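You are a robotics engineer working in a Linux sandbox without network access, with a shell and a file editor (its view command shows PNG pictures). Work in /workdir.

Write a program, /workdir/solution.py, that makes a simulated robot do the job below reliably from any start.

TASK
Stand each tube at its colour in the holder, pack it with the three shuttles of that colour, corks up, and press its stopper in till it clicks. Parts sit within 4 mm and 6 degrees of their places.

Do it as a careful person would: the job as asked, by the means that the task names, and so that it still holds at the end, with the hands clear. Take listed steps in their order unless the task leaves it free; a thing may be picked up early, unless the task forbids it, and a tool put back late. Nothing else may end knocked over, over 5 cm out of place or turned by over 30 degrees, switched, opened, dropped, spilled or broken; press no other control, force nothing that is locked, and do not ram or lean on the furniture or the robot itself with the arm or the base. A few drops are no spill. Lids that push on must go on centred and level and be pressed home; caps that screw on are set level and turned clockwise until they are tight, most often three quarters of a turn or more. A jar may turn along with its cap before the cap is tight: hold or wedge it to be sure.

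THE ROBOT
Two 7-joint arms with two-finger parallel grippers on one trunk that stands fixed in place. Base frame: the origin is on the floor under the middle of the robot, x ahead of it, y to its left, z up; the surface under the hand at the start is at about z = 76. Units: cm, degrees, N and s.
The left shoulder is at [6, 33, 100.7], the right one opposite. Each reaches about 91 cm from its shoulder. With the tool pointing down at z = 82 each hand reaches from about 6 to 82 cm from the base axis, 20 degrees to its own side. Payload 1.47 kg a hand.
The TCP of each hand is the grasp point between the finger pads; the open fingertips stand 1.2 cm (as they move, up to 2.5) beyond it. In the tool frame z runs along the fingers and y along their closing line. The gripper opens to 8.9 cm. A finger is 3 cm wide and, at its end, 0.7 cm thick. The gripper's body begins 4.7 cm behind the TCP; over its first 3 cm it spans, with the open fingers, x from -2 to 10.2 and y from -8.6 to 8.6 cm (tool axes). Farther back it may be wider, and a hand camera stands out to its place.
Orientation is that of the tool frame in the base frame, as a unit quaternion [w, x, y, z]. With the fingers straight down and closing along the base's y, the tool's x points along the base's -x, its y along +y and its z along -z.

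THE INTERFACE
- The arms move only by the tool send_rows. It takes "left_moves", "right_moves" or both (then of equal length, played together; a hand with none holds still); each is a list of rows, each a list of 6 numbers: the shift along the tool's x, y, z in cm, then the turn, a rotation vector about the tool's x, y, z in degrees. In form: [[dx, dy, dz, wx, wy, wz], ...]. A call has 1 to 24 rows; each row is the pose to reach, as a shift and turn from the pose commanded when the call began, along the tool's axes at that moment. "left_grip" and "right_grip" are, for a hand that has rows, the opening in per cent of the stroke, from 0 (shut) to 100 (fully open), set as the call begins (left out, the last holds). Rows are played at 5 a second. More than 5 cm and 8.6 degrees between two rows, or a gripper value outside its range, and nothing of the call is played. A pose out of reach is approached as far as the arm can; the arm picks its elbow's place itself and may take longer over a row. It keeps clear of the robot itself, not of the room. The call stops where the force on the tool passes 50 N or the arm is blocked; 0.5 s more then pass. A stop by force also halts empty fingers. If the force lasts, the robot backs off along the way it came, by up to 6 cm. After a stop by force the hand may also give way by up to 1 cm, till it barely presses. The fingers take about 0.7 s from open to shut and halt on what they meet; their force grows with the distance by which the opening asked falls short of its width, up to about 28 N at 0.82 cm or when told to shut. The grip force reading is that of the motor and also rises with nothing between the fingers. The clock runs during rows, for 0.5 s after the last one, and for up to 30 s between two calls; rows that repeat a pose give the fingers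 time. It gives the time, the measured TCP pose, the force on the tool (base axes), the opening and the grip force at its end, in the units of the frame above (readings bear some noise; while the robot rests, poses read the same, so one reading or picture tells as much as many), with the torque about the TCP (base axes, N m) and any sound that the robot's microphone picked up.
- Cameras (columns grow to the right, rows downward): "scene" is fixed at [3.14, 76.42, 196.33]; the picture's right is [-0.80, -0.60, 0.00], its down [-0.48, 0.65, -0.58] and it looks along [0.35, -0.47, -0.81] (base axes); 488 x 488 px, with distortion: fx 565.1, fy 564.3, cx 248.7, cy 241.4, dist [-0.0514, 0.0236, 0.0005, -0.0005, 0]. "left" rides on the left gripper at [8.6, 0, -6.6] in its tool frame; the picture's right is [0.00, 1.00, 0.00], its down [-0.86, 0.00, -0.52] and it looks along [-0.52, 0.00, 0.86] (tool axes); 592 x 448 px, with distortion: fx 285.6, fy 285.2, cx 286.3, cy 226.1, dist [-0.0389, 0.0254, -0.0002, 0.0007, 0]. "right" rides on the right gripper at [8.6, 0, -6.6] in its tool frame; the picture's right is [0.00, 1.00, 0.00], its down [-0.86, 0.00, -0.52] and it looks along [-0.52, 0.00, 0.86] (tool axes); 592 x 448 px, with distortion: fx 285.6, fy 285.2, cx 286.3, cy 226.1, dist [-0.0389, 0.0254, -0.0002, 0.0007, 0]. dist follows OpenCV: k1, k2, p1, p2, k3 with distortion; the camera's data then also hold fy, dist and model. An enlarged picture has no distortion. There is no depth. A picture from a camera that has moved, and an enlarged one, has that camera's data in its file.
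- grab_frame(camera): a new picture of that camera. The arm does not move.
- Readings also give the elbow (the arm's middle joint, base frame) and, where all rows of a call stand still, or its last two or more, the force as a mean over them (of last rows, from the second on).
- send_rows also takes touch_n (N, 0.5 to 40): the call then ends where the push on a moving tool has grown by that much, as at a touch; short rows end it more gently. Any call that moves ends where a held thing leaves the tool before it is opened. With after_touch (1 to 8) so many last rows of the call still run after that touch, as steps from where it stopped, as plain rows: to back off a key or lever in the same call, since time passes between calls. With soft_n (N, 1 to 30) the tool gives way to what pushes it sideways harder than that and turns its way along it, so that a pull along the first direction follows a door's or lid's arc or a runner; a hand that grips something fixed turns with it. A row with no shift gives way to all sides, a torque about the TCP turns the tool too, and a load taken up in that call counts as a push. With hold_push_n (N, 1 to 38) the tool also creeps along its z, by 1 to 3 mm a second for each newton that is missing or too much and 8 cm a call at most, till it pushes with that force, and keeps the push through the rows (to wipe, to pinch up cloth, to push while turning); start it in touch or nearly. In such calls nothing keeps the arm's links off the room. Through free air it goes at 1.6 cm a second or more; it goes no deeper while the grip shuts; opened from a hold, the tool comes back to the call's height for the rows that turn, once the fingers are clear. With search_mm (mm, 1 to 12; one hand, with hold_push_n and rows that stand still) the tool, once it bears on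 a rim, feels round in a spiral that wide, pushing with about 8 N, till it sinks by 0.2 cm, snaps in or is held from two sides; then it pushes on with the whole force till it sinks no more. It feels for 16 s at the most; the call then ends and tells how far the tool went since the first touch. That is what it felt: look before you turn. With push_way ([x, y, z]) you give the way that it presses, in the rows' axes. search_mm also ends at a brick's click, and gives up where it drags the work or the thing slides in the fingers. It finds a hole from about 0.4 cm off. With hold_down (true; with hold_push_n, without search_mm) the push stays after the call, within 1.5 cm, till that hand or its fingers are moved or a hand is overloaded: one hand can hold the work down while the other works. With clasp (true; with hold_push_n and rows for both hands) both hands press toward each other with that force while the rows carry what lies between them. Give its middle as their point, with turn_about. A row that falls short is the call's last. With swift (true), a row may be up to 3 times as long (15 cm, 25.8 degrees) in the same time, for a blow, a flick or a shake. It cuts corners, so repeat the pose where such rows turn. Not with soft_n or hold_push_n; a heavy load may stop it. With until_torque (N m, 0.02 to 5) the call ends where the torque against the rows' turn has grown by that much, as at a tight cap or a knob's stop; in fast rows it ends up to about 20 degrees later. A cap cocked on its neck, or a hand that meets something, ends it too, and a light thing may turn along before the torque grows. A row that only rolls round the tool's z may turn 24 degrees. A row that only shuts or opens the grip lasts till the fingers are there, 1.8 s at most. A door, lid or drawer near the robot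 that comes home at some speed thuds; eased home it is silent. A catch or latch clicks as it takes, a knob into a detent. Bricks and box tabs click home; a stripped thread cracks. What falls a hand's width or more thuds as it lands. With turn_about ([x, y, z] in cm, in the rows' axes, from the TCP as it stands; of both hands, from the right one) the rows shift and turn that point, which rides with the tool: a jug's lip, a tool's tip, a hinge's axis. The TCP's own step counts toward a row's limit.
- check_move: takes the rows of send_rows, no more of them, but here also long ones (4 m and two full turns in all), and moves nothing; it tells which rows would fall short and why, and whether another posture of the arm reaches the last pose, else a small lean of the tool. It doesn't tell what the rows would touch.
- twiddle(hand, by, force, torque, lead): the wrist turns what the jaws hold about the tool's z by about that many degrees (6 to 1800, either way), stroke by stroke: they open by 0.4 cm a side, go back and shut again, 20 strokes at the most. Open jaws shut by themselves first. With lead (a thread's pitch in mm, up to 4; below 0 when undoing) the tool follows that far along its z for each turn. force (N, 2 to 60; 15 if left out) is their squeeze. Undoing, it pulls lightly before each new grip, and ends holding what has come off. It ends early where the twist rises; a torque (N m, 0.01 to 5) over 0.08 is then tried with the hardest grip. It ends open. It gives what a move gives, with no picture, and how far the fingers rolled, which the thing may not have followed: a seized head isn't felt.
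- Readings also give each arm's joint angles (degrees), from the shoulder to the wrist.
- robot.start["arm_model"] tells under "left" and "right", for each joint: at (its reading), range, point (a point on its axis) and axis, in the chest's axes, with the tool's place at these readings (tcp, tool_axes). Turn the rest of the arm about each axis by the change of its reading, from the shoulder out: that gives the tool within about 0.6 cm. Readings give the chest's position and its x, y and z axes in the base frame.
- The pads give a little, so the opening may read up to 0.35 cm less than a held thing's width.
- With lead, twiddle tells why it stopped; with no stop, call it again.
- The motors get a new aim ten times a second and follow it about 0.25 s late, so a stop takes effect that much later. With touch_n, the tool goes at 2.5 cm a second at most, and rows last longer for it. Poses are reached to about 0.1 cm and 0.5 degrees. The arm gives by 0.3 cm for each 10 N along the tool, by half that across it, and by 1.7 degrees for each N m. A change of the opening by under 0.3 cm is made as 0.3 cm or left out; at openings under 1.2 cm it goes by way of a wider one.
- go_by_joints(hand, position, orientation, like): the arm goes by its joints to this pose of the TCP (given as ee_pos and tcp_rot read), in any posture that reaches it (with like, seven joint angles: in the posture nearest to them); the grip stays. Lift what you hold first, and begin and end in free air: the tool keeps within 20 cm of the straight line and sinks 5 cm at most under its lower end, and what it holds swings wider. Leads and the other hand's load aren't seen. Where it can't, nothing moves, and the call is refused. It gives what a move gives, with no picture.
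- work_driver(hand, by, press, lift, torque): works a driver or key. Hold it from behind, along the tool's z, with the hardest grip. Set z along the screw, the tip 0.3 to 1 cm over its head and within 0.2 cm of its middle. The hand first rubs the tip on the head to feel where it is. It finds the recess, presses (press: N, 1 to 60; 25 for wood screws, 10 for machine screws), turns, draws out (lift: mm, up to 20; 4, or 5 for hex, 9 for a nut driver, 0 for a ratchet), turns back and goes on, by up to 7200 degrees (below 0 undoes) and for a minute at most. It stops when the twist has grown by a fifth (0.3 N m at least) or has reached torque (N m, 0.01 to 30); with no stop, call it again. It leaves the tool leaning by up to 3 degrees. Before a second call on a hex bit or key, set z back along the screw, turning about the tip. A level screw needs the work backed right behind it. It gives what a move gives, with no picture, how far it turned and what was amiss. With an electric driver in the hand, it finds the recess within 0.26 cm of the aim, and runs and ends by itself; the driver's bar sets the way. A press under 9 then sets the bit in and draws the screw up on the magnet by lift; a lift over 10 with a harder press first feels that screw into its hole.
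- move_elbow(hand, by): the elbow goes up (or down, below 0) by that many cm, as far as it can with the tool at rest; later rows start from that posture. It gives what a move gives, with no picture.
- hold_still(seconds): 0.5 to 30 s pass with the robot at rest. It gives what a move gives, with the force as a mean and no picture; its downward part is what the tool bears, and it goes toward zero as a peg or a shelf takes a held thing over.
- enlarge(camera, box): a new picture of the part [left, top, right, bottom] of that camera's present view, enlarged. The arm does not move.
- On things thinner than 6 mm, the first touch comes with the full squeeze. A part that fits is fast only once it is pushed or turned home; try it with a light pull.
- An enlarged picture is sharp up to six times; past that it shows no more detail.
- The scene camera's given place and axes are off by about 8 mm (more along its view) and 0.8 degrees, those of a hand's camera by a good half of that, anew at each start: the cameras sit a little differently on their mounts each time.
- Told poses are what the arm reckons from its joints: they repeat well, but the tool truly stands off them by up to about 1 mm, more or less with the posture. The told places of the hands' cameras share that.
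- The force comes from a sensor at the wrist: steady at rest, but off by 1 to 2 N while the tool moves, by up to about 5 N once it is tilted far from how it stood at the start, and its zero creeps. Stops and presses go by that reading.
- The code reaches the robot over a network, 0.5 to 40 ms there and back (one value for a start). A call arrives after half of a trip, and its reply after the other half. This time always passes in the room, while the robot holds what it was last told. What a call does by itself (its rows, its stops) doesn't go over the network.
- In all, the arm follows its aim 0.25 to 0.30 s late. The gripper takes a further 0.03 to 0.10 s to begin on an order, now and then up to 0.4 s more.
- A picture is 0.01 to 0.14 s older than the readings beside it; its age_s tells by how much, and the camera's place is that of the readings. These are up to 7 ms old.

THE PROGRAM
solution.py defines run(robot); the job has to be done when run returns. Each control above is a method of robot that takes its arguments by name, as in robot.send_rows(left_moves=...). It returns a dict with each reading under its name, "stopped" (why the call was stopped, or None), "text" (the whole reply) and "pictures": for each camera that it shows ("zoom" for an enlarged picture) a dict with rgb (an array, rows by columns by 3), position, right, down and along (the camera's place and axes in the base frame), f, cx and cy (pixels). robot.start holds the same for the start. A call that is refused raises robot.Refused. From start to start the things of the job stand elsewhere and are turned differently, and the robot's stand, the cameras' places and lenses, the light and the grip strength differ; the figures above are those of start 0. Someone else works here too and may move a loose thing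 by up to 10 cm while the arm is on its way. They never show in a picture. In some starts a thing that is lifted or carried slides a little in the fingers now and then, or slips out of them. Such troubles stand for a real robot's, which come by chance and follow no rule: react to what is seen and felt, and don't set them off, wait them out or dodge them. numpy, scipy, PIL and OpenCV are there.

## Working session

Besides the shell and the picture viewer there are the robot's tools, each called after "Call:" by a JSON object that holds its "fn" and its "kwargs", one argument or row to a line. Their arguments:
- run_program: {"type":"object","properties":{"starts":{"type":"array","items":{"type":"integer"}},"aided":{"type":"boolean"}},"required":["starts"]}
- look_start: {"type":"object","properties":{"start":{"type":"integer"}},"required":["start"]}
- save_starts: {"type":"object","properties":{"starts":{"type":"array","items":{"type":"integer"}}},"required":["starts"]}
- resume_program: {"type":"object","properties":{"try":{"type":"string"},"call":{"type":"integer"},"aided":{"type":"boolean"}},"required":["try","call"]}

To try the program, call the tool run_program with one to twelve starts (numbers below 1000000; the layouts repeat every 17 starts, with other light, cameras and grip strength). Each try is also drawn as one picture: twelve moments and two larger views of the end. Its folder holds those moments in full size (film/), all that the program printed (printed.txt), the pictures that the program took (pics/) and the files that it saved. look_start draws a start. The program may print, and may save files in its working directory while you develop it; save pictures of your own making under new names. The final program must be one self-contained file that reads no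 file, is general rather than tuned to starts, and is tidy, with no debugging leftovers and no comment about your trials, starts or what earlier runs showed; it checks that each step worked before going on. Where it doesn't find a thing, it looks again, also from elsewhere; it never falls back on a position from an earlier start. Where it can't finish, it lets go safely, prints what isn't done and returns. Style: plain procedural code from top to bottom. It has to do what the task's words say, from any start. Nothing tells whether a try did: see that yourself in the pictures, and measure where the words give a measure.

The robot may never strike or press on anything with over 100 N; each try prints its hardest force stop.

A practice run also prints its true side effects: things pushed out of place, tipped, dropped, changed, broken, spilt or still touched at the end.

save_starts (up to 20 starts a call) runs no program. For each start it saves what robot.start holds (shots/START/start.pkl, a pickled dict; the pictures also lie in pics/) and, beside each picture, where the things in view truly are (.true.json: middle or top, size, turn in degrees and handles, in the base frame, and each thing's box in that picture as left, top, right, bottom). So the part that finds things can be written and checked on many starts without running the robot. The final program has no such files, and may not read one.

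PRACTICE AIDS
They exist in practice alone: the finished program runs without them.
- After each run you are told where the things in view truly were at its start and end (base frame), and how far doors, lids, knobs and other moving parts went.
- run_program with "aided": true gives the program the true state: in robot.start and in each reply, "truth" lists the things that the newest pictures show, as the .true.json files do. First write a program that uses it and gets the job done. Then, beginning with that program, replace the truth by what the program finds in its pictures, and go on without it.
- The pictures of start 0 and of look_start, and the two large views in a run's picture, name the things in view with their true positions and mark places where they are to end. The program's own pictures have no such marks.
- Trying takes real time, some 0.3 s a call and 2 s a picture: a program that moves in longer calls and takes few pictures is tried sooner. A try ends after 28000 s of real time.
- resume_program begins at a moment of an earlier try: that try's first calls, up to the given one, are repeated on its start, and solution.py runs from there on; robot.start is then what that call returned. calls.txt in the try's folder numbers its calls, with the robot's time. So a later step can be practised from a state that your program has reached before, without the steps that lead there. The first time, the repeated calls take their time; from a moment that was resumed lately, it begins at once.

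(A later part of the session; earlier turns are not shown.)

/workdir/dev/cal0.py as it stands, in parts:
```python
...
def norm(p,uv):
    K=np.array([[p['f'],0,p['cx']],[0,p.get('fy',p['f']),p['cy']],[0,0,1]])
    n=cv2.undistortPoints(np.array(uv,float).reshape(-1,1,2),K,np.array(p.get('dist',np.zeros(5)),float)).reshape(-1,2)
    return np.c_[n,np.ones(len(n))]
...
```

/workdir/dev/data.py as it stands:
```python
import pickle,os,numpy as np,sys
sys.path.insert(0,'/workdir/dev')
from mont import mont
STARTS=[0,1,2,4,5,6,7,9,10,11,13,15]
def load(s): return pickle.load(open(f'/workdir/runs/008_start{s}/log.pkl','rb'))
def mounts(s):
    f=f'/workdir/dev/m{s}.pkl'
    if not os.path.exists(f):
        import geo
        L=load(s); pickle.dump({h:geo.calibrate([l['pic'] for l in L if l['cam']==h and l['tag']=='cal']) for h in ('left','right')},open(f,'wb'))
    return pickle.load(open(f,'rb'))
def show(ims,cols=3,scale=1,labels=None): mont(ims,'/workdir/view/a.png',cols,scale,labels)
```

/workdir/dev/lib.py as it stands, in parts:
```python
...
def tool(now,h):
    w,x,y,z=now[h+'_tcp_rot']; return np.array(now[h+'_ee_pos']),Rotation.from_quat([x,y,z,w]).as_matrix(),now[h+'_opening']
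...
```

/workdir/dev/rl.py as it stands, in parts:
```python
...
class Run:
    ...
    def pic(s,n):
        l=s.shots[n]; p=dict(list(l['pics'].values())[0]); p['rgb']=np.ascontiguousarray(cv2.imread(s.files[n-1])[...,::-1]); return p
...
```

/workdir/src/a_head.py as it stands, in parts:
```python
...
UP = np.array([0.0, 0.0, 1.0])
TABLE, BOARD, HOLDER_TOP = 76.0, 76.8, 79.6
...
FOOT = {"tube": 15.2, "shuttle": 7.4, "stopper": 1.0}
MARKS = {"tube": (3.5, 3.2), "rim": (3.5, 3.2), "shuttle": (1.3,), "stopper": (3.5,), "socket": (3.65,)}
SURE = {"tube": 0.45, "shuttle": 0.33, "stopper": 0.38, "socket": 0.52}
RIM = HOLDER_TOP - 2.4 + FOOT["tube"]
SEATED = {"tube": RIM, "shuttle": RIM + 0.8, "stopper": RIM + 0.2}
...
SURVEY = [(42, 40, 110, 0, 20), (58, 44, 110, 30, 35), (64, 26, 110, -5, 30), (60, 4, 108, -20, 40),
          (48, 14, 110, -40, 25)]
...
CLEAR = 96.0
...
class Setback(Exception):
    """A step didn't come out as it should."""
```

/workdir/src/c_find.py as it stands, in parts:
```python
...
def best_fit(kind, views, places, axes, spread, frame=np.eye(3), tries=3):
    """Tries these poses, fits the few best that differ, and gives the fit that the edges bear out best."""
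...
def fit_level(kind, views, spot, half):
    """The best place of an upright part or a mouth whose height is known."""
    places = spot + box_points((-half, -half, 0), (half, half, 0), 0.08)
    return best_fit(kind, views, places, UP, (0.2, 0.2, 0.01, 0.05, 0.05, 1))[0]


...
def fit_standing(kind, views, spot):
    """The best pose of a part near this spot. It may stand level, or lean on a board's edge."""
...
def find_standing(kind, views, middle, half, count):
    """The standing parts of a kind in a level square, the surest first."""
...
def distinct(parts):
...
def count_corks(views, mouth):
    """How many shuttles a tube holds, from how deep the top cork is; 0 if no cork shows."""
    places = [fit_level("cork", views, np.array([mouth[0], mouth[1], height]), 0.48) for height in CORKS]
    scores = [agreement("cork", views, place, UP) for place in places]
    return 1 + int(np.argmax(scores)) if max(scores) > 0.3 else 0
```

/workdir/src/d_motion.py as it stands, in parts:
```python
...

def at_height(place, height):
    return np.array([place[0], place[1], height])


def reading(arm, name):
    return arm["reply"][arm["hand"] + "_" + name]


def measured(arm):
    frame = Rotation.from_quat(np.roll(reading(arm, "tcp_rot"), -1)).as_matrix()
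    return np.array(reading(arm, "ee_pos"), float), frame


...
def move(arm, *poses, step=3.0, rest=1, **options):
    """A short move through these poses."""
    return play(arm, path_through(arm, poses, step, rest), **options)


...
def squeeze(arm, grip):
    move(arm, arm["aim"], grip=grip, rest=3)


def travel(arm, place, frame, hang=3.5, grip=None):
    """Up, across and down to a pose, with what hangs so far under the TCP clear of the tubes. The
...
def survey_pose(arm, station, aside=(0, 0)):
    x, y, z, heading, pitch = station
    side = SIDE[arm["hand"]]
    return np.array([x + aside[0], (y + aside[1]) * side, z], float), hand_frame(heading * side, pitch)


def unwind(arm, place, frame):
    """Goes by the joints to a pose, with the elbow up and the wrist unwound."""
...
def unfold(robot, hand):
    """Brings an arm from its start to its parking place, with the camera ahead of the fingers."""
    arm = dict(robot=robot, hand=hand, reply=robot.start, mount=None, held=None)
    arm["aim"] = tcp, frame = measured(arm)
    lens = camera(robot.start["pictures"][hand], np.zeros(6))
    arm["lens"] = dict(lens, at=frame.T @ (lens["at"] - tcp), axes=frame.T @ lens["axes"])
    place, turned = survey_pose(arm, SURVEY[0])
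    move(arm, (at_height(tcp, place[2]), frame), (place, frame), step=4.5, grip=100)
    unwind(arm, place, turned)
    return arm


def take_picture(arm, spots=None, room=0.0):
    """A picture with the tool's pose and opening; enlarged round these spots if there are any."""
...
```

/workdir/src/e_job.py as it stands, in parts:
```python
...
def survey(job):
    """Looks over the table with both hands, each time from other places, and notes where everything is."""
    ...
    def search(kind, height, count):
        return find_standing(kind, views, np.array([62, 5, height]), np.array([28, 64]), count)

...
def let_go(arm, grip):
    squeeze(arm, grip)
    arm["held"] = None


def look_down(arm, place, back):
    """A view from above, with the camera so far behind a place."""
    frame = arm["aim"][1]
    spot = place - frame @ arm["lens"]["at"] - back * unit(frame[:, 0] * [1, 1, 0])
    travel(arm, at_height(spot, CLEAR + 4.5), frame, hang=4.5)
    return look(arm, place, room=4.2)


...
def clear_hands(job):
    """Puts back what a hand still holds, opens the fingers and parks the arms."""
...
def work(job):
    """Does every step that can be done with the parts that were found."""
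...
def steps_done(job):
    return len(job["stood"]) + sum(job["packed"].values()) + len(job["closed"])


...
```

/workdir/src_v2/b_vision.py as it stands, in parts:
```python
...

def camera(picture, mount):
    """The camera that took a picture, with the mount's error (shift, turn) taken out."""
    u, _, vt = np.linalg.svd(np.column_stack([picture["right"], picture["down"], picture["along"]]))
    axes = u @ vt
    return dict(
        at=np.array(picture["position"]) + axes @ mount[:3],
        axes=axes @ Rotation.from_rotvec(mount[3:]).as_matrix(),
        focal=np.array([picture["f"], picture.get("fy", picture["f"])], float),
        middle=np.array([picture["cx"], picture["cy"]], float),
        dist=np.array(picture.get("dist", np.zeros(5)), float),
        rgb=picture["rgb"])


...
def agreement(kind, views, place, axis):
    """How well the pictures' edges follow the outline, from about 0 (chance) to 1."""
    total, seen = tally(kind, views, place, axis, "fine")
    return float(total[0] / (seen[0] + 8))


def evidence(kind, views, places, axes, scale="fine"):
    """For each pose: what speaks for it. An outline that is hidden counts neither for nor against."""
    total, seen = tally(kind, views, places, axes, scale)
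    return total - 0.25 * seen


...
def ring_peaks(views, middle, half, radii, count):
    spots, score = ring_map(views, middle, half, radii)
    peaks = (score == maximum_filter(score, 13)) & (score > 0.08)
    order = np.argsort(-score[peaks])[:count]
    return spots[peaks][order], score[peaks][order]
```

```bash
cd /workdir && cat src/e_job.py src/z_dev.py dev/build.sh
```

```text
# ---------------------------------------------------------------- the steps of the job

def survey(job):
    """Looks over the table with both hands, each time from other places, and notes where everything is."""
    views, aside = [], [(0, 0), (-4, 5), (2, -5)][job["surveys"] % 3]
    job["surveys"] += 1
    for arm in job["arms"]:
        shots = []
        for station in SURVEY:
            glide(arm, survey_pose(arm, station, aside), grip=15)
            shots.append(take_picture(arm))
        park(arm)
        if arm["mount"] is None:
            arm["mount"] = calibrate([shot[0] for shot in shots])
        if arm["mount"] is not None:
            views += [make_view(picture, arm["mount"], *tool) for picture, *tool in shots]
    if any(arm["mount"] is None for arm in job["arms"]):
        raise Setback("a hand's camera couldn't be set against the table")

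    def search(kind, height, count):
        return find_standing(kind, views, np.array([62, 5, height]), np.array([28, 64]), count)

    for socket in search("socket", HOLDER_TOP, 5)[::-1]:
        if socket["colour"] and socket["colour"] not in job["stood"]:
            job["sockets"][socket["colour"]] = socket["place"]
    tubes = list(job["stood"].values())
    for tube in search("tube", BOARD + FOOT["tube"], 5):
        if all(np.linalg.norm(tube["place"] - other["place"]) > 5 for other in tubes):
            tubes.append(tube)
    job["parts"] = (tubes + search("shuttle", BOARD + FOOT["shuttle"], 16)
                    + search("stopper", BOARD + FOOT["stopper"], 7) + search("stopper", SEATED["stopper"], 3))


def loose(job, kind, colour=None):
    """The parts of this kind and colour that are yet to be placed, the one to take next first: a sure
    one before a doubtful one, then the nearest."""
    def misses(part):
        return sum(np.linalg.norm(part["place"] - place) < 1 for place in job["misses"])

    def placed(part):
        tubes = [tube for name, tube in job["stood"].items() if kind != "stopper" or name in job["closed"]]
        return any(np.linalg.norm((part["place"] - tube["place"])[:2]) < 3 for tube in tubes)

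    found = [part for part in job["parts"] if part["kind"] == kind and part["colour"] in (colour, None)
             and misses(part) < 3 and not placed(part)]
    return sorted(found, key=lambda part: (misses(part), part["colour"] != colour, part["score"] < SURE[kind] + 0.04,
                                           part["place"][2] < RIM - 5, part["place"][0]))


def pick_up(job, part, spot, leave_out=None):
    """Looks at a part closely, takes it and lifts it, to go to a spot. Gives the arm that holds it,
    or None if the part turns out to be of another colour."""
    kind, grip = part["kind"], GRIPS[part["kind"]]
    job["misses"].append(part["place"])
    arm, held, heading = plan_grip(job, part, at_height(spot, SEATED[kind]), leave_out)
    tcp, frame = hand_pose(held, part["place"], part["axis"], heading)
    ahead = unit(frame[:, 0] * [1, 1, 0])
    above = at_height(tcp, max(CLEAR + 3.5, tcp[2] + 7))
    travel(arm, above - 7 * ahead + 8 * np.cross(ahead, UP) * SIDE[arm["hand"]], frame, grip=grip["wide"])
    views = [look(arm, part["place"], part["place"] - FOOT[kind] * part["axis"] / 2, room=6)]
    move(arm, (above, frame), (tcp + 6 * UP, frame))
    views.append(look(arm, part["place"], room=4))
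    found = find_standing(kind, views, part["place"], 1.5, 2)
    if not found:
        raise Setback(f"the {kind} isn't where it was")
    if found[0]["colour"] not in (None, part["colour"]):
        part["colour"] = found[0]["colour"]
        return None
    if part["colour"] is None and kind != "stopper":
        raise Setback(f"the {kind}'s colour doesn't show")
    part.update(place=found[0]["place"], axis=found[0]["axis"])
    tcp, frame = hand_pose(held, part["place"], part["axis"], heading)
    move(arm, (tcp + 4 * part["axis"], frame))
    if move(arm, (tcp, frame), step=1, touch_n=4) and np.linalg.norm(arm["aim"][0] - tcp) > 0.4:
        raise Setback(f"the fingers met something beside the {kind}")
    view = look(arm, part["place"], part["place"] - FOOT[kind] * part["axis"], room=3.6)
    places = part["place"] + box_points((-0.4, -0.4, 0), (0.4, 0.4, 0), 0.1)
    seen = best_fit(kind, [view], places, part["axis"], (0.2, 0.2, 0.1, 1, 1, 1))
    if agreement(kind, [view], *seen) < 0.25:
        raise Setback(f"the {kind} isn't between the fingers")
    squeeze(arm, grip["shut"])
    if abs(reading(arm, "opening") - grip["width"]) > 0.25:
        raise Setback(f"the fingers didn't close on the {kind}")
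    arm["held"] = dict(part=part, pose=held, heading=heading)
    job["parts"] = [other for other in job["parts"] if other is not part]
    job["misses"].pop()
    shift(arm, 3 * UP, step=1.5, rest=0)
    return arm


def foot_error(view, held, kind, mouth):
    """How far the mouth lies, across, from the foot of the held part."""
    foot = view["tcp"] + view["frame"] @ (held[0] - FOOT[kind] * held[1])
    return (mouth - foot) * [1, 1, 0]


def line_up(job, arm, target, mouth, leave_out):
    """Brings the held part upright over a socket's or tube's mouth, its foot 0.8 cm above it. Gives
    the mouth's place as it is seen now."""
    grasp, kind = arm["held"], arm["held"]["part"]["kind"]
    stand = FOOT[kind] * UP
    for _ in range(4):
        heading = best_heading(job, arm, kind, grasp["pose"], at_height(mouth, SEATED[kind]), UP, leave_out)[1]
        if heading is None:
            raise Setback(f"no room for the hand at the {target}")
        tcp, frame = hand_pose(grasp["pose"], at_height(mouth, CLEAR) + stand, UP, heading)
        ahead, views = unit(frame[:, 0] * [1, 1, 0]), []
        for offset in (6 * np.cross(ahead, UP) * -SIDE[arm["hand"]] - 7 * ahead, -8 * ahead):
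            travel(arm, tcp + offset, frame, hang=tcp[2] - CLEAR)
            views.append(look(arm, mouth, tcp + offset + frame @ grasp["pose"][0], room=4))
        held, score = fit_held(kind, views, grasp["pose"])
        if score < 0.25:
            continue
        swung, grasp["pose"] = lean(held[1], grasp["pose"][1]), held
        views = [blot_out(view, kind, view["tcp"] + frame @ held[0], frame @ held[1]) for view in views]
        spots = ring_peaks(views, mouth, 2.0, MARKS[target], 1)[0]
        mouth = fit_level(target, views, spots[0] if len(spots) else mouth, 0.48)
        if agreement(target, views, mouth, UP) < 0.35:
            raise Setback(f"the {target} isn't where it was")
        if swung > 6:
            continue
        tcp, frame = hand_pose(held, mouth + stand + 0.8 * UP, UP, heading)
        move(arm, (at_height(tcp, arm["aim"][0][2]), frame), (tcp, frame))
        view = look(arm, mouth, mouth + stand, room=3.7)
        views.append(blot_out(view, kind, view["tcp"] + frame @ held[0], frame @ held[1]))
        mouth = fit_level(target, views, mouth, 0.48)
        error = foot_error(view, held, kind, mouth)
        if np.linalg.norm(foot_error(view, fit_held(kind, [view], held)[0], kind, mouth) - error) < 0.25:
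            shift(arm, error)
            return mouth
    raise Setback(f"the {kind} couldn't be lined up with the {target}")


def lower_in(job, arm, target, mouth, leave_out, depth, enough, touch):
    """Lowers the held part into a mouth, by this depth or till it touches at least so far in. If it
    catches on the edge, it is tried a millimetre to each side."""
    for attempt in range(3):
        mouth = line_up(job, arm, target, mouth, leave_out)
        hover, frame = arm["aim"]
        for turn in np.radians([0, 120, 240, 0]) + 0.7 * attempt:
            shift(arm, -(depth + 0.8) * UP, step=0.5, touch_n=touch)
            if hover[2] - 0.8 - arm["aim"][0][2] > enough:
                return mouth
            move(arm, (hover + [0.11 * np.cos(turn), 0.11 * np.sin(turn), 0], frame))
    raise Setback(f"the part kept catching on the {target}'s edge")


def let_go(arm, grip):
    squeeze(arm, grip)
    arm["held"] = None


def look_down(arm, place, back):
    """A view from above, with the camera so far behind a place."""
    frame = arm["aim"][1]
    spot = place - frame @ arm["lens"]["at"] - back * unit(frame[:, 0] * [1, 1, 0])
    travel(arm, at_height(spot, CLEAR + 4.5), frame, hang=4.5)
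    return look(arm, place, room=4.2)


def count_inside(arm, mouth):
    """Looks into a tube and gives how many shuttles it holds. Its mouth has to be clear."""
    views = [look_down(arm, mouth, 1.5), look_down(arm, mouth, -1.5)]
    mouth = fit_level("rim", views, mouth, 0.48)
    if agreement("rim", views, mouth, UP) < 0.35:
        raise Setback("the tube's mouth isn't clear")
    return count_corks(views, mouth)


def stand_tube(job, tube, colour):
    arm = pick_up(job, tube, job["sockets"][colour])
    if arm is None:
        return
    socket = lower_in(job, arm, "socket", job["sockets"][colour], None, 3.0, 1.9, 5)
    let_go(arm, 92)
    views = [look_down(arm, at_height(socket, RIM), 0)]
    place = fit_level("rim", views, at_height(socket, RIM), 0.48)
    if agreement("rim", views, place, UP) < 0.35:
        raise Setback(f"the {colour} tube doesn't stand in its socket")
    job["stood"][colour] = dict(tube, place=place, axis=UP, colour=colour)
    job["parts"].append(job["stood"][colour])
    park(arm)


def pack_shuttle(job, shuttle, colour):
    tube = job["stood"][colour]
    arm = pick_up(job, shuttle, tube["place"], tube)
    if arm is None:
        return
    tube["place"] = lower_in(job, arm, "rim", tube["place"], tube, 6.6, 3.0, 3)
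    let_go(arm, 38)
    if count_inside(arm, tube["place"]) < 3 and job["packed"][colour] == 2:
        raise Setback(f"the {colour} tube doesn't look full")
    job["packed"][colour] += 1
    park(arm)


def recount(job, colour):
    """With no shuttle of its colour left on the table, a tube may be full after all."""
    tube = job["stood"][colour]
    arm, held, heading = plan_grip(job, dict(tube, kind="stopper"), tube["place"], tube)
    tcp, frame = hand_pose(held, at_height(tube["place"], CLEAR + 3), UP, heading)
    travel(arm, tcp, frame, grip=38)
    if count_inside(arm, tube["place"]) == 3:
        job["packed"][colour] = 3
    park(arm)


def close_tube(job, stopper, colour):
    tube = job["stood"][colour]
    arm = pick_up(job, stopper, tube["place"], tube)
    mouth = lower_in(job, arm, "rim", tube["place"], tube, 1.2, 0.3, 4)
    clicked = "snap" in arm["reply"]["text"]
    for _ in range(14):
        shift(arm, -0.3 * UP)
        clicked = clicked or "snap" in arm["reply"]["text"]
        if reading(arm, "contact_force")[2] > (24 if clicked else 36):
            break
    shift(arm, (measured(arm)[0][2] - arm["aim"][0][2]) * UP)
    if not clicked:
        raise Setback(f"the {colour} tube's stopper didn't click")
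    let_go(arm, 48)
    job["closed"].add(colour)
    job["parts"] += find_standing("stopper", [look_down(arm, mouth, 0)], at_height(mouth, SEATED["stopper"]), 1.0, 1)
    park(arm)


def clear_hands(job):
    """Puts back what a hand still holds, opens the fingers and parks the arms."""
    for arm in job["arms"]:
        held, arm["held"] = arm["held"], None
        if held and abs(reading(arm, "opening") - GRIPS[held["part"]["kind"]]["width"]) < 0.15:
            part = held["part"]
            tcp, frame = hand_pose(held["pose"], part["place"], part["axis"], held["heading"])
            travel(arm, tcp + 2 * UP, frame, hang=FOOT[part["kind"]] + 2)
            shift(arm, -2.2 * UP, step=0.5, touch_n=3)
        squeeze(arm, min(reading(arm, "opening") / 0.089 + 16, 100))
        park(arm)


def work(job):
    """Does every step that can be done with the parts that were found."""
    for colour in COLOURS:
        while colour not in job["stood"] and colour in job["sockets"] and loose(job, "tube", colour):
            stand_tube(job, loose(job, "tube", colour)[0], colour)
    for layer in range(3):
        for colour in job["stood"]:
            while job["packed"][colour] == layer and loose(job, "shuttle", colour):
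                pack_shuttle(job, loose(job, "shuttle", colour)[0], colour)
    for colour in job["stood"]:
        if job["packed"][colour] < 3:
            recount(job, colour)
        if job["packed"][colour] == 3 and colour not in job["closed"] and loose(job, "stopper"):
            close_tube(job, loose(job, "stopper")[0], colour)


def steps_done(job):
    return len(job["stood"]) + sum(job["packed"].values()) + len(job["closed"])


def run(robot):
    job = dict(arms=[unfold(robot, hand) for hand in SIDE], surveys=0, sockets={}, parts=[], misses=[],
               stood={}, packed=dict.fromkeys(COLOURS, 0), closed=set())
    idle = 0
    while len(job["closed"]) < 3 and idle < 4:
        before = steps_done(job)
        try:
            survey(job)
            work(job)
        except (Setback, robot.Refused) as setback:
            print("setback:", setback)
        try:
            clear_hands(job)
        except (Setback, robot.Refused) as setback:
            print("setback:", setback)
        idle = 0 if steps_done(job) > before else idle + 1
    for colour in COLOURS:
        if colour not in job["closed"]:
            print(f"not done: the {colour} tube", "stands" if colour in job["stood"] else "isn't",
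                  f"in the holder, holds {job['packed'][colour]} of 3 shuttles and isn't closed")


# ---- dev wrapper
import pickle, sys, time, traceback
_LOG, _OUT, _STATE = [], [], dict(n=0, call=0, reply={})
_run = run
def _say(*a): _OUT.append(f"[{_STATE['call']} t{_STATE['reply'].get('time', 0):.0f} p{_STATE['n']}] " + " ".join(str(x) for x in a))
def _fmt(v):
    if isinstance(v, dict) and "kind" in v: return f"<{v['kind']} {v['colour']} {np.round(v['place'], 2)} lean {lean(v['axis']):.1f} s{v['score']:.2f}>"
    if isinstance(v, dict): return v.get("hand", "{}")
    if isinstance(v, tuple) and len(v) == 2 and all(getattr(x, "shape", 0) == (3,) for x in v): return f"{np.round(v[0], 2)} p{np.degrees(np.arctan2(v[1][0], -v[1][2])):.1f} r{np.degrees(v[1][1]):.1f}"
    if isinstance(v, (list, tuple)): return "[" + ", ".join(_fmt(x) for x in v) + "]"
    if isinstance(v, np.ndarray): return str(np.round(v, 2)) if v.size < 7 else "M"
    if isinstance(v, (float, np.floating)): return f"{v:.2f}"
    return str(v)
class _Proxy:
    def __init__(s, r): s._r = r; s.start = r.start; s.Refused = r.Refused
    def __getattr__(s, name):
        def f(**kw):
            r = getattr(s._r, name)(**kw); _STATE["call"] += 1
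            pics = {k: {a: b for a, b in p.items() if a != "rgb"} for k, p in (r.get("pictures") or {}).items()}
            if pics: _STATE["n"] += 1
            if "time" in r: _STATE["reply"] = r
            stack = [f.name for f in traceback.extract_stack()[:-1] if not f.name.startswith(("_", "<"))]
            _LOG.append(dict(call=_STATE["call"], name=name, kw=kw, pics=pics, n=_STATE["n"], stack=stack[-6:], now={k: v for k, v in r.items() if k not in ("pictures", "text")}, heard=[l for l in r["text"].split("\n") if "heard" in l]))
            if r.get("stopped") and "row's line" not in r["stopped"]: _say("STOP", r["stopped"])
            if _LOG[-1]["heard"]: _say(_LOG[-1]["heard"])
            return r
        return f
def _trace(name, args=True):
    g = globals().get(name)
    if g is None: return
    def _w(*a, **k):
        if args == "pre": _say(">>", name, *[_fmt(x) for x in a[1:]])
        t = time.process_time()
        r = g(*a, **k)
        if args != "pre" and not (name == "find_standing" and len(a[1]) > 3): _say(name, *([_fmt(x) for x in a if isinstance(x, str)] if args else []), "->", _fmt(r))
        if name == "calibrate": _STATE.setdefault("mounts", []).append(r)
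        if name == "survey": _say("world", "%.1fs" % (time.process_time() - t), {k: v.round(2) for k, v in a[0]["sockets"].items()}, *["\n      " + _fmt(p) for p in a[0]["parts"]])
        _LOG.append(dict(fn=name, call=_STATE["call"], n=_STATE["n"], res=r if name in ("fit_held", "line_up", "lower_in", "count_corks", "find_standing") else None, args=[x for x in a if isinstance(x, (str, tuple, np.ndarray))]))
        return r
    _w.__name__ = name
    globals()[name] = _w
for _n in ("stand_tube", "pack_shuttle", "close_tube", "survey", "pick_up", "clear_hands", "recount"): _trace(_n, "pre")
for _n in ("calibrate", "plan_grip", "fit_held", "line_up", "lower_in", "count_corks", "find_standing"): _trace(_n)
def _sb(self, *a):
    Exception.__init__(self, *a); _say("SETBACK", *a); _STATE.setdefault("sb", []).append(str(a[0])[:40])
Setback.__init__ = _sb
def run(robot):
    globals()["print"] = lambda *a: _say(*a) if a[0] == "setback:" else sys.stdout.write(" ".join(map(str, a)) + "\n")
    try: _run(_Proxy(robot))
    except Exception: _say(traceback.format_exc()); print(traceback.format_exc()[-120:])
    print(_STATE.get("sb", [])[:6])
    pickle.dump(dict(log=_LOG, mounts=_STATE.get("mounts"), start={k: v for k, v in robot.start.items() if k != "pictures"}), open("log.pkl", "wb")); open("out.txt", "w").write("\n".join(_OUT) + "\n")
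#!/bin/bash
cd /workdir/src
if [ "$1" = final ]; then cat [a-y]_*.py > ../solution.py; else cat [a-z]_*.py > ../solution.py; fi
python3 -m py_compile ../solution.py && wc -l ../solution.py
```

```bash
cd /workdir; cat dev/rl.py dev/sumr.py dev/lib.py; cat dev/mock.py
```

```text
from lib import *
import glob
class Run:
    def __init__(s,name):
        s.dir=glob.glob(f'/workdir/runs/{name}')[0]; d=pickle.load(open(s.dir+'/log.pkl','rb')); s.log=d['log']; s.start=d['start']
        s.X=dict(zip(('left','right'),d['mounts'] or [])); s.shots={}; now=s.start
        s.files=sorted(f for f in glob.glob(s.dir+'/pics/*.png') if not os.path.basename(f).startswith('000'))
        for l in s.log:
            if 'now' not in l: continue
            if 'time' in l['now']: now=l['now']
            if l['pics']: s.shots[l['n']]=dict(l,now=dict(now,truth=l['now'].get('truth',[])),cam=l['kw']['camera'])
    def pic(s,n):
        l=s.shots[n]; p=dict(list(l['pics'].values())[0]); p['rgb']=np.ascontiguousarray(cv2.imread(s.files[n-1])[...,::-1]); return p
    def view(s,n):
        l=s.shots[n]; h=l['cam']; p=s.pic(n)
        if not hasattr(s,'lens'):
            import json; s.lens={}
            for g in SIDE:
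                q=json.load(open(f'{s.dir}/pics/000_{g}.json')); A=np.column_stack([q['right'],q['down'],q['along']]); t,R,_=tool(s.start,g); s.lens[g]=(R.T@(q['position']-t),R.T@A)
        R=camera(p,np.zeros(6))['axes']@s.lens[h][1].T
        return make_view(p,s.X[h],p['position']-R@s.lens[h][0],R,l['now'][h+'_opening'])
    def fns(s,name): return [l for l in s.log if l.get('fn')==name]
    def truth(s,n,kind): return truths(s.shots[n]['now'],kind)
if __name__=='__main__':
    r=Run(sys.argv[1]); idx=eval(sys.argv[2]); ims=[]
    for n in idx:
        v=r.view(n); it=[]
        for l in r.fns('fit_held'):
            if l['n']==n: (p,a),sc=l['res']; it.append((l['args'][0],v['tcp']+v['frame']@p,v['frame']@a))
        im=overlay(v,it); k=float(sys.argv[4])/max(im.shape); ims.append(cv2.resize(im,None,fx=k,fy=k,interpolation=cv2.INTER_AREA))
    show(ims,int(sys.argv[3]),1,[f"{n} {r.shots[n]['stack'][-3]}" for n in idx])
import sys,glob,re
for d in sorted(glob.glob(f'/workdir/runs/{sys.argv[1]}*')):
    try: L=open(d+'/out.txt').read().split('\n')
    except FileNotFoundError: print(d,'no log'); continue
    o=[];ups=0;cnt=''
    for l in L:
        m=re.match(r'\[(\d+) t\d+ p(\d+)\] (.*)',l)
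        if not m: continue
        c,p,t=m.groups()
        if t.startswith('>> pick_up'): ups=0
        if t.startswith('line_up'):
            ups+=1
            if ups==2: o.append(f'{p}:catch')
        if t.startswith('SETBACK'): o.append(f'{c}/{p}:'+re.sub(r'stopped in |the |; .*','',t[8:])[:44])
        if t.startswith('count_corks'): cnt+=re.search(r'\d',t).group()
    print(d.split('start')[1],cnt,'; '.join(o))
import sys,time
from data import *
for f in sorted(x[:-3] for x in os.listdir('/workdir/src') if x[0] in 'abcdefgh' and x.endswith('.py')):
    if os.path.exists(f'/workdir/src/{f}.py'): exec(compile(open(f'/workdir/src/{f}.py').read(),f+'.py','exec'))
np.set_printoptions(precision=2,suppress=True,linewidth=200)
def tool(now,h):
    w,x,y,z=now[h+'_tcp_rot']; return np.array(now[h+'_ee_pos']),Rotation.from_quat([x,y,z,w]).as_matrix(),now[h+'_opening']
def V(l,X): return make_view(l['pic'],X[l['cam']],*tool(l['now'],l['cam']))
def overlay(v,items,s=1,mask=True):
    im=cv2.resize((255*(v['rgb']/255.)**0.8).astype(np.uint8),None,fx=s,fy=s,interpolation=cv2.INTER_CUBIC)
    if mask:
        e=cv2.resize(np.float32(v['sees']>100),None,fx=s,fy=s,interpolation=cv2.INTER_NEAREST); im[cv2.Canny((e*255).astype(np.uint8),50,100)>0]=(0,255,255)
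    for it in items:
        kind,p,a=it[:3]
        P,T,W=outline(kind,v,np.array(p,float)[None],np.array(a,float)[None],1)
        for u,w in zip(project(v,P[0]),W[0]):
            if w>0: cv2.circle(im,tuple(np.round(((u+0.5)*s-0.5)*16).astype(int)),14,it[3] if len(it)>3 else (0,255,0),-1,cv2.LINE_AA,4)
    return im
def crop(im,v,p,r,s=1,size=300):
    u=(project(v,np.array(p,float))+0.5)*s-0.5; k=r*v['focal'][0]/max((np.array(p)-v['at'])@v['axes'][:,2],1)*s; z=size/2/k
    return cv2.warpAffine(im,np.array([[z,0,size/2-z*u[0]],[0,z,size/2-z*u[1]]]),(size,size),flags=cv2.INTER_AREA)
OFFS={'tube':7.6,'shuttle':3.05,'stopper':-0.1}
def kind_of(t):
    n=t['name']; return 'holder' if 'holder' in n else 'stopper' if 'stopper' in n else 'shuttle' if 'shuttle' in n and 'band' in n else 'tube' if 'short' in n else None
def truths(now,kind):
    if kind=='socket':
        H=[t for t in now['truth'] if kind_of(t)=='holder'][0]; ax=np.array([np.cos(np.radians(H['yaw'])),np.sin(np.radians(H['yaw'])),0])
        return [dict(name=c,p=np.array([*H['centre'][:2],79.6])+k*9.5*ax,tilt=0,centre=np.array([*H['centre'][:2],79.6])+k*9.5*ax) for c,k in (('green',-1),('blue',0),('red',1))]
    return [dict(t,p=np.array(t['centre'])+UP*OFFS[kind]) for t in now['truth'] if kind_of(t)==kind]
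def alltruth(L):
    T=[]
    for l in L:
        for t in l['now']['truth']:
            if not any(t['name']==u['name'] and np.allclose(t['centre'],u['centre'],atol=0.5) for u in T): T.append(t)
    return dict(truth=T)
from lib import *
import json,glob,iksim,kin
class Bot:
    def __init__(s): s.q={h:np.array(POSTURE,float) for h in SIDE}; s.cmd={}; s.tr=[]; s.unw=0
    def rep(s):
        r=dict(stopped=None,text='')
        for h in SIDE:
            P,A,_,E=iksim.fkj(h,s.q[h]); r.update({h+'_ee_pos':P,h+'_tcp_rot':np.roll(Rotation.from_matrix(A).as_quat(),1),h+'_contact_force':[0,0,0],h+'_elbow':E,h+'_joint angles':list(s.q[h])})
        return r
    def go_by_joints(s,hand,position,orientation,like):
        R=Rotation.from_quat(np.roll(orientation,-1)).as_matrix(); s.q[hand]=iksim.step(hand,np.array(like,float),np.array(position),R)[0]; s.cmd[hand]=np.array(position),R; s.unw+=1
        return s.rep()
    def move_elbow(s,hand,by):
        q=s.q[hand]; s.elb=getattr(s,'elb',0)+1
        for it in range(200):
            P,A,J,E=iksim.fkj(hand,q); n=np.linalg.svd(J)[2][-1]; c=[]
            for sg in (1,-1):
                q2,e,E2=iksim.step(hand,q+sg*4*n,*s.cmd[hand])
                if abs(q2[[0,2,4,6]]).max()<max(168,abs(q[[0,2,4,6]]).max()) and e<0.1: c.append((E2[2],q2))
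            if not c or max(x[0] for x in c)<E[2]+0.01: break
            q=max(c,key=lambda x:x[0])[1]
        s.q[hand]=q; return s.rep()
    def send_rows(s,**k):
        for h in SIDE:
            if h+'_moves' in k:
                P,A=s.cmd[h]; last=np.zeros(6)
                for row in np.array(k[h+'_moves']):
                    if np.allclose(row,last): continue
                    for x in ((row+last)/2,row):
                        s.cmd[h]=P+A@x[:3],A@Rotation.from_rotvec(x[3:],degrees=True).as_matrix()
                        s.q[h],e,E=iksim.step(h,s.q[h],*s.cmd[h])
                    last=row; s.tr.append((*s.q[h],E[1]*SIDE[h],E[2],e))
                if len(s.tr) and s.tr[-1][-1]>0.3: s.cmd[h]=iksim.fkj(h,s.q[h])[:2]
        return s.rep()
def layout(s):
    T=dict(truth=[])
    for f in glob.glob(f'/workdir/shots/{s}/pics/*scene*.true.json'):
        d=json.load(open(f)); T['truth']+=d if isinstance(d,list) else d.get('things',d.get('truth'))
    return {t['name']:t['p'] for t in truths(T,'socket')},[dict(kind=k,place=t['p'],axis=UP,score=1,colour=([c for c in COLOURS if c in t['name']]+[None])[0]) for k in OFFS for t in truths(T,k)]
def cycle(job,bot,part,goal,lo):
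    kind=part['kind']; arm,held,heading=plan_grip(job,part,at_height(goal,SEATED[kind]),lo); bot.tr=[]; note=''; bot.elb=0
    try:
        tcp,frame=hand_pose(held,part['place'],part['axis'],heading); ahead=unit(frame[:,0]*[1,1,0]); above=at_height(tcp,max(CLEAR+3.5,tcp[2]+7))
        travel(arm,above-7*ahead+8*np.cross(ahead,UP)*SIDE[arm['hand']],frame); move(arm,(above,frame),(tcp+6*UP,frame),step=3); move(arm,(tcp+4*part['axis'],frame),(tcp,frame),step=2); shift(arm,3*UP)
        job['parts']=[q for q in job['parts'] if q is not part]
        mouth=at_height(goal,HOLDER_TOP if kind=='tube' else RIM); hd=best_heading(job,arm,kind,held,at_height(mouth,SEATED[kind]),UP,lo)[1]
        tcp,frame=hand_pose(held,at_height(mouth,CLEAR)+FOOT[kind]*UP,UP,hd); ahead=unit(frame[:,0]*[1,1,0])
        for i,off in enumerate((6*np.cross(ahead,UP)*-SIDE[arm['hand']]-7*ahead,-8*ahead)):
            travel(arm,tcp+off,frame,hang=tcp[2]-CLEAR)
            if i==0 and bot.q[arm['hand']][5]<0: note+='F'
        move(arm,(tcp,frame),hand_pose(held,at_height(mouth,SEATED[kind]),UP,hd)); park(arm)
    except Setback as e: note+='S'; unwind(arm,*survey_pose(arm,SURVEY[0]))
    T=np.array(bot.tr)
    return dict(note=note,elb=bot.elb,j6=T[:,5].min(),lim=abs(T[:,[0,2,4,6]]).max(),ey=T[:,7].max(),ez=T[:,8].min(),pitch=round(np.degrees(np.arctan2(held[1][0],-held[1][2]))),sw=round(heading-bearing(arm,part['place'])),kind=kind,p=part['place'],lean=lean(part['axis']))
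def the_part(job,kind,colour):
    c=[p for p in job['parts'] if p['kind']==kind and p['colour']==colour]
    if not c: raise Setback()
    return min(c,key=lambda p:p['place'][0])
def sim(s,seed):
    rng=np.random.default_rng(seed*100+s); bot=Bot(); job=dict(arms=[dict(hand=h,robot=bot,held=None) for h in SIDE],blanks=[]); job['sockets'],job['parts']=layout(s); out=[]
    for a in job['arms']: unwind(a,*survey_pose(a,SURVEY[0]))
    for p in job['parts']:
        if p['kind']=='shuttle' and seed and rng.random()<0.5:
            t=rng.uniform(0,6.3); d=np.array([np.cos(t),np.sin(t),0]); q=p['place']+rng.uniform(3,10)*d
            if all(np.linalg.norm((q-o['place'])[:2])>6.5 for o in job['parts'] if o is not p) and all(np.linalg.norm((q-o)[:2])>9 for o in job['sockets'].values()):
                p['place']=q; t=rng.uniform(0,6.3)
                if rng.random()<0.6: p['axis']=unit(UP+0.22*np.array([np.cos(t),np.sin(t),0]))
    for c in COLOURS:
        t=the_part(job,'tube',c); out.append(cycle(job,bot,t,job['sockets'][c],None)); t['place']=at_height(job['sockets'][c],RIM); job['parts'].append(t)
    for k,cs in (('shuttle',COLOURS*3),('stopper',COLOURS)):
        for c in cs:
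            t=the_part(job,'tube',c)
            try: p=the_part(job,k,c if k=='shuttle' else None)
            except Setback: continue
            try: out.append(cycle(job,bot,p,t['place'],t))
            except Setback: print('noplan',s,seed,p['place'],p['axis'])
    return out
if __name__=='__main__':
    O=[dict(o,s=s) for seed in eval(sys.argv[2]) for s in range(17) for o in sim(s,seed)]
    from collections import Counter
    print(len(O),Counter(o['note'] for o in O),'j6<5',sum(o['j6']<5 for o in O),'lim',np.sort([o['lim'] for o in O])[-5:],'ey',np.sort([o['ey'] for o in O])[-5:],'ez',min(o['ez'] for o in O),'elb',np.mean([o['elb'] for o in O]))
    print(sorted(Counter(o['pitch'] for o in O if o['kind']=='shuttle').items()),sorted(Counter(abs(o['sw']) for o in O).items()))
    for o in O[:999 if len(sys.argv)>3 else 0]:
        if o['note'] or o['ey']>49 or o['j6']<0 or o['lim']>150: print({k:(round(v) if isinstance(v,float) else v) for k,v in o.items()})
```

```bash
cd /workdir && cat runs/015_start127/out.txt | tail -60; ls runs/015_start127 runs/015_start127/film; df -h /workdir | tail -1; du -sh runs
```

```text
[503 t686 p114] >> clear_hands
[504 t688 p114] SETBACK the arm fell short of its aim
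[504 t688 p114] setback: the arm fell short of its aim
[504 t688 p114] >> survey
[541 t725 p124] world 33.1s {'blue': array([57.08, 11.22, 79.6 ]), 'green': array([47.65, 10.18, 79.6 ]), 'red': array([66.53, 12.28, 79.6 ])} 
      <tube red [66.38 12.16 92.4 ] lean 0.0 s0.65> 
      <tube green [47.63 10.16 92.4 ] lean 0.0 s0.68> 
      <tube blue [57.06 11.21 92.4 ] lean 0.0 s0.64> 
      <stopper None [54.97 46.54 77.8 ] lean 0.0 s0.66> 
      <stopper None [54.99 37.1  77.63] lean 5.4 s0.60>
[541 t725 p124] >> close_tube <stopper None [54.97 46.54 77.8 ] lean 0.0 s0.66> red
[541 t725 p124] >> pick_up <stopper None [54.97 46.54 77.8 ] lean 0.0 s0.66> [66.38 12.16 92.4 ] <tube red [66.38 12.16 92.4 ] lean 0.0 s0.65>
[541 t725 p124] plan_grip -> [left, [-1.33  0.    2.85] p25.0 r0.0, 51.45]
[542 t757 p124] ['heard: thud']
[547 t762 p126] find_standing stopper -> [<stopper None [54.87 46.44 77.89] lean 0.9 s0.74>]
[559 t775 p129] fit_held stopper -> [[-1.14 -0.12  2.94] p25.3 r-0.1, 0.63]
[561 t778 p130] fit_held stopper -> [[-1.16 -0.11  2.94] p25.5 r-0.2, 0.62]
[562 t779 p130] line_up rim -> [66.37 12.27 92.4 ]
[563 t780 p130] lower_in rim -> [66.37 12.27 92.4 ]
[566 t783 p130] SETBACK the arm fell short of its aim
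[566 t783 p130] setback: the arm fell short of its aim
[566 t783 p130] >> clear_hands
[567 t785 p130] SETBACK the arm fell short of its aim
[567 t785 p130] setback: the arm fell short of its aim
[567 t785 p130] >> survey
[600 t814 p140] world 36.6s {'blue': array([57.08, 11.22, 79.6 ]), 'green': array([47.65, 10.18, 79.6 ]), 'red': array([66.53, 12.28, 79.6 ])} 
      <tube red [66.38 12.16 92.4 ] lean 0.0 s0.65> 
      <tube green [47.63 10.16 92.4 ] lean 0.0 s0.68> 
      <tube blue [57.06 11.21 92.4 ] lean 0.0 s0.64> 
      <stopper None [42.67 39.59 77.  ] lean 0.0 s0.64> 
      <stopper None [55.01 37.04 77.8 ] lean 0.0 s0.60> 
      <stopper None [47.74 10.05 92.41] lean 3.0 s0.44>
[600 t814 p140] >> close_tube <stopper None [47.74 10.05 92.41] lean 3.0 s0.44> red
[600 t814 p140] >> pick_up <stopper None [47.74 10.05 92.41] lean 3.0 s0.44> [66.38 12.16 92.4 ] <tube red [66.38 12.16 92.4 ] lean 0.0 s0.65>
[600 t814 p140] plan_grip -> [left, [-1.33  0.    2.85] p25.0 r0.0, -28.80]
[601 t846 p140] ['heard: thud']
[608 t853 p142] find_standing stopper -> [<stopper None [47.64 10.25 92.44] lean 1.3 s0.42>]
[612 t860 p143] SETBACK the fingers didn't close on the stopper
[612 t860 p143] setback: the fingers didn't close on the stopper
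[612 t860 p143] >> clear_hands
[621 t871 p143] >> survey
[654 t902 p153] world 31.2s {'blue': array([57.08, 11.22, 79.6 ]), 'green': array([47.65, 10.18, 79.6 ]), 'red': array([66.53, 12.28, 79.6 ])} 
      <tube red [66.38 12.16 92.4 ] lean 0.0 s0.65> 
      <tube green [47.63 10.16 92.4 ] lean 0.0 s0.68> 
      <tube blue [57.06 11.21 92.4 ] lean 0.0 s0.64> 
      <stopper None [55.   37.04 77.8 ] lean 0.0 s0.71> 
      <stopper None [42.67 39.64 77.  ] lean 0.0 s0.69>
[654 t902 p153] >> close_tube <stopper None [42.67 39.64 77.  ] lean 0.0 s0.69> red
[654 t902 p153] >> pick_up <stopper None [42.67 39.64 77.  ] lean 0.0 s0.69> [66.38 12.16 92.4 ] <tube red [66.38 12.16 92.4 ] lean 0.0 s0.65>
[654 t902 p153] plan_grip -> [left, [-1.33  0.    2.85] p25.0 r0.0, 46.26]
[661 t940 p155] find_standing stopper -> [<stopper None [42.59 39.56 77.1 ] lean 1.0 s0.74>]
[674 t955 p158] fit_held stopper -> [[-1.18 -0.12  2.96] p25.4 r-0.1, 0.64]
[676 t958 p159] fit_held stopper -> [[-1.19 -0.12  2.96] p25.6 r-0.2, 0.62]
[677 t959 p159] line_up rim -> [66.42 12.29 92.4 ]
[678 t960 p159] lower_in rim -> [66.42 12.29 92.4 ]
[681 t963 p159] SETBACK the arm fell short of its aim
[681 t963 p159] setback: the arm fell short of its aim
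[681 t963 p159] >> clear_hands
[682 t965 p159] SETBACK the arm fell short of its aim
[682 t965 p159] setback: the arm fell short of its aim
runs/015_start127:
calls.txt
film
film.png
log.pkl
out.txt
pics
printed.txt
solution.py

runs/015_start127/film:
00_0s.png
01_37s.png
02_90s.png
03_133s.png
04_165s.png
05_231s.png
06_287s.png
07_396s.png
08_490s.png
09_692s.png
10_846s.png
11_965s.png
/dev/vda        252G  3.8G   78G   5% /
2.3G	runs
```

```bash
cd /workdir && cp -r src src_v3 && python3 - <<'E'
import re
def sub(f,a,b):
    s=open('src/'+f).read(); assert s.count(a)==1,(f,a,s.count(a)); open('src/'+f,'w').write(s.replace(a,b))
sub('c_find.py','''    return best_fit(kind, views, places, UP, (0.2, 0.2, 0.01, 0.05, 0.05, 1))[0]
''','''    return best_fit(kind, views, places, UP, (0.2, 0.2, 0.15, 0.05, 0.05, 1))[0]


def find_mouth(kind, views, spot):
    """The place of a socket's mouth or a tube's rim that is near this spot and at its height."""
    peaks = ring_peaks(views, spot, 2.0, MARKS[kind], 1)[0]
    fits = [fit_level(kind, views, start, 0.48) for start in (spot, *peaks)]
    mouth = max(fits, key=lambda place: evidence(kind, views, place, UP)[0])
    if agreement(kind, views, mouth, UP) < 0.3:
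        raise Setback(f"the {kind} isn't where it should be")
    return at_height(mouth, spot[2])
''')
sub('c_find.py','an upright part or a mouth whose height is known.','an upright part or a mouth whose height is about known.')
sub('d_motion.py','''def at_height(place, height):
    return np.array([place[0], place[1], height])


''','')
sub('b_vision.py','''def camera(picture, mount):''','''def at_height(place, height):
    return np.array([place[0], place[1], height])


def camera(picture, mount):''')
sub('d_motion.py','''    arm["aim"] = tcp, frame = measured(arm)
    lens = camera(robot.start["pictures"][hand], np.zeros(6))
    arm["lens"] = dict(lens, at=frame.T @ (lens["at"] - tcp), axes=frame.T @ lens["axes"])
    place, turned = survey_pose(arm, SURVEY[0])
    move(arm, (at_height(tcp, place[2]), frame), (place, frame), step=4.5, grip=100)
    unwind(arm, place, turned)
    return arm
''','''    arm["aim"] = tcp, frame = measured(arm)
    place, turned = survey_pose(arm, SURVEY[0])
    move(arm, (at_height(tcp, place[2]), frame), (place, frame), step=4.5, grip=100)
    unwind(arm, place, turned)
    squeeze(arm, 15)
    tcp, frame = measured(arm)
    lens = camera(robot.grab_frame(camera=hand)["pictures"][hand], np.zeros(6))
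    arm["lens"] = dict(lens, at=frame.T @ (lens["at"] - tcp), axes=frame.T @ lens["axes"])
    return arm
''')
sub('e_job.py','''    job["parts"] = (tubes + search("shuttle", BOARD + FOOT["shuttle"], 16)
                    + search("stopper", BOARD + FOOT["stopper"], 7) + search("stopper", SEATED["stopper"], 3))
''','''    on_tubes = [stopper for stopper in search("stopper", SEATED["stopper"], 3) if stopper["score"] > 0.5]
    job["parts"] = (tubes + search("shuttle", BOARD + FOOT["shuttle"], 16)
                    + search("stopper", BOARD + FOOT["stopper"], 7) + on_tubes)
''')
sub('e_job.py','''    found = find_standing(kind, views, part["place"], 1.5, 2)
    if not found:
''','''    found = distinct(find_standing(kind, views, part["place"], 1.5, 2) + [fit_standing(kind, views, part["place"])])
    if found[0]["score"] < SURE[kind]:
''')
sub('e_job.py','''        spots = ring_peaks(views, mouth, 2.0, MARKS[target], 1)[0]
        mouth = fit_level(target, views, spots[0] if len(spots) else mouth, 0.48)
        if agreement(target, views, mouth, UP) < 0.35:
            raise Setback(f"the {target} isn't where it was")
''','''        mouth = find_mouth(target, views, mouth)
''')
sub('e_job.py','''        mouth = fit_level(target, views, mouth, 0.48)
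        error =''','''        mouth = find_mouth(target, views, mouth)
        error =''')
sub('e_job.py','''    travel(arm, at_height(spot, CLEAR + 4.5), frame, hang=4.5)
''','''    move(arm, (at_height(arm["aim"][0], CLEAR + 4.5), frame))
    move(arm, (at_height(spot, CLEAR + 4.5), frame), grip=95, rest=2)
''')
sub('e_job.py','''    """Looks into a tube and gives how many shuttles it holds. Its mouth has to be clear."""
    views = [look_down(arm, mouth, 1.5), look_down(arm, mouth, -1.5)]
    mouth = fit_level("rim", views, mouth, 0.48)
    if agreement("rim", views, mouth, UP) < 0.35:
        raise Setback("the tube's mouth isn't clear")
    return count_corks(views, mouth)
''','''    """Looks into a tube and gives how many shuttles it holds."""
    views = [look_down(arm, mouth, 1.5), look_down(arm, mouth, -1.5)]
    return count_corks(views, find_mouth("rim", views, mouth))
''')
sub('e_job.py','''    views = [look_down(arm, at_height(socket, RIM), 0)]
    place = fit_level("rim", views, at_height(socket, RIM), 0.48)
    if agreement("rim", views, place, UP) < 0.35:
        raise Setback(f"the {colour} tube doesn't stand in its socket")
''','''    place = find_mouth("rim", [look_down(arm, at_height(socket, RIM), 0)], at_height(socket, RIM))
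    if np.linalg.norm((place - socket)[:2]) > 0.8:
        raise Setback(f"the {colour} tube doesn't stand in its socket")
''')
sub('e_job.py','''        held, arm["held"] = arm["held"], None
''','''        held = arm["held"]
''')
sub('e_job.py','''        squeeze(arm, min(reading(arm, "opening") / 0.089 + 16, 100))
''','''        let_go(arm, min(reading(arm, "opening") / 0.089 + 16, 100))
''')
sub('e_job.py','''        try:
            survey(job)
            work(job)
        except (Setback, robot.Refused) as setback:
            print("setback:", setback)
        try:
            clear_hands(job)
        except (Setback, robot.Refused) as setback:
            print("setback:", setback)
        idle = 0 if steps_done(job) > before else idle + 1
''','''        try:
            clear_hands(job)
            survey(job)
            work(job)
        except (Setback, robot.Refused) as setback:
            print("setback:", setback)
        idle = 0 if steps_done(job) > before else idle + 1
    try:
        clear_hands(job)
    except (Setback, robot.Refused) as setback:
        print("setback:", setback)
''')
s=open('dev/rl.py').read()
s=s.replace("""t,R,_=tool(s.start,g); s.lens[g]=(R.T@(q['position']-t),R.T@A)
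""","""t,R,_=tool(s.start,g); s.lens[g]=(R.T@(q['position']-t),R.T@A)
            for m,k in s.shots.items():
                if 'unfold' in k['stack']:
                    g=k['cam']; c=camera(s.pic(m),np.zeros(6)); t,R,_=tool(k['now'],g); s.lens[g]=(R.T@(c['at']-t),R.T@c['axes'])
""")
open('dev/rl.py','w').write(s)
E
dev/build.sh
```

```text
1117 ../solution.py
```

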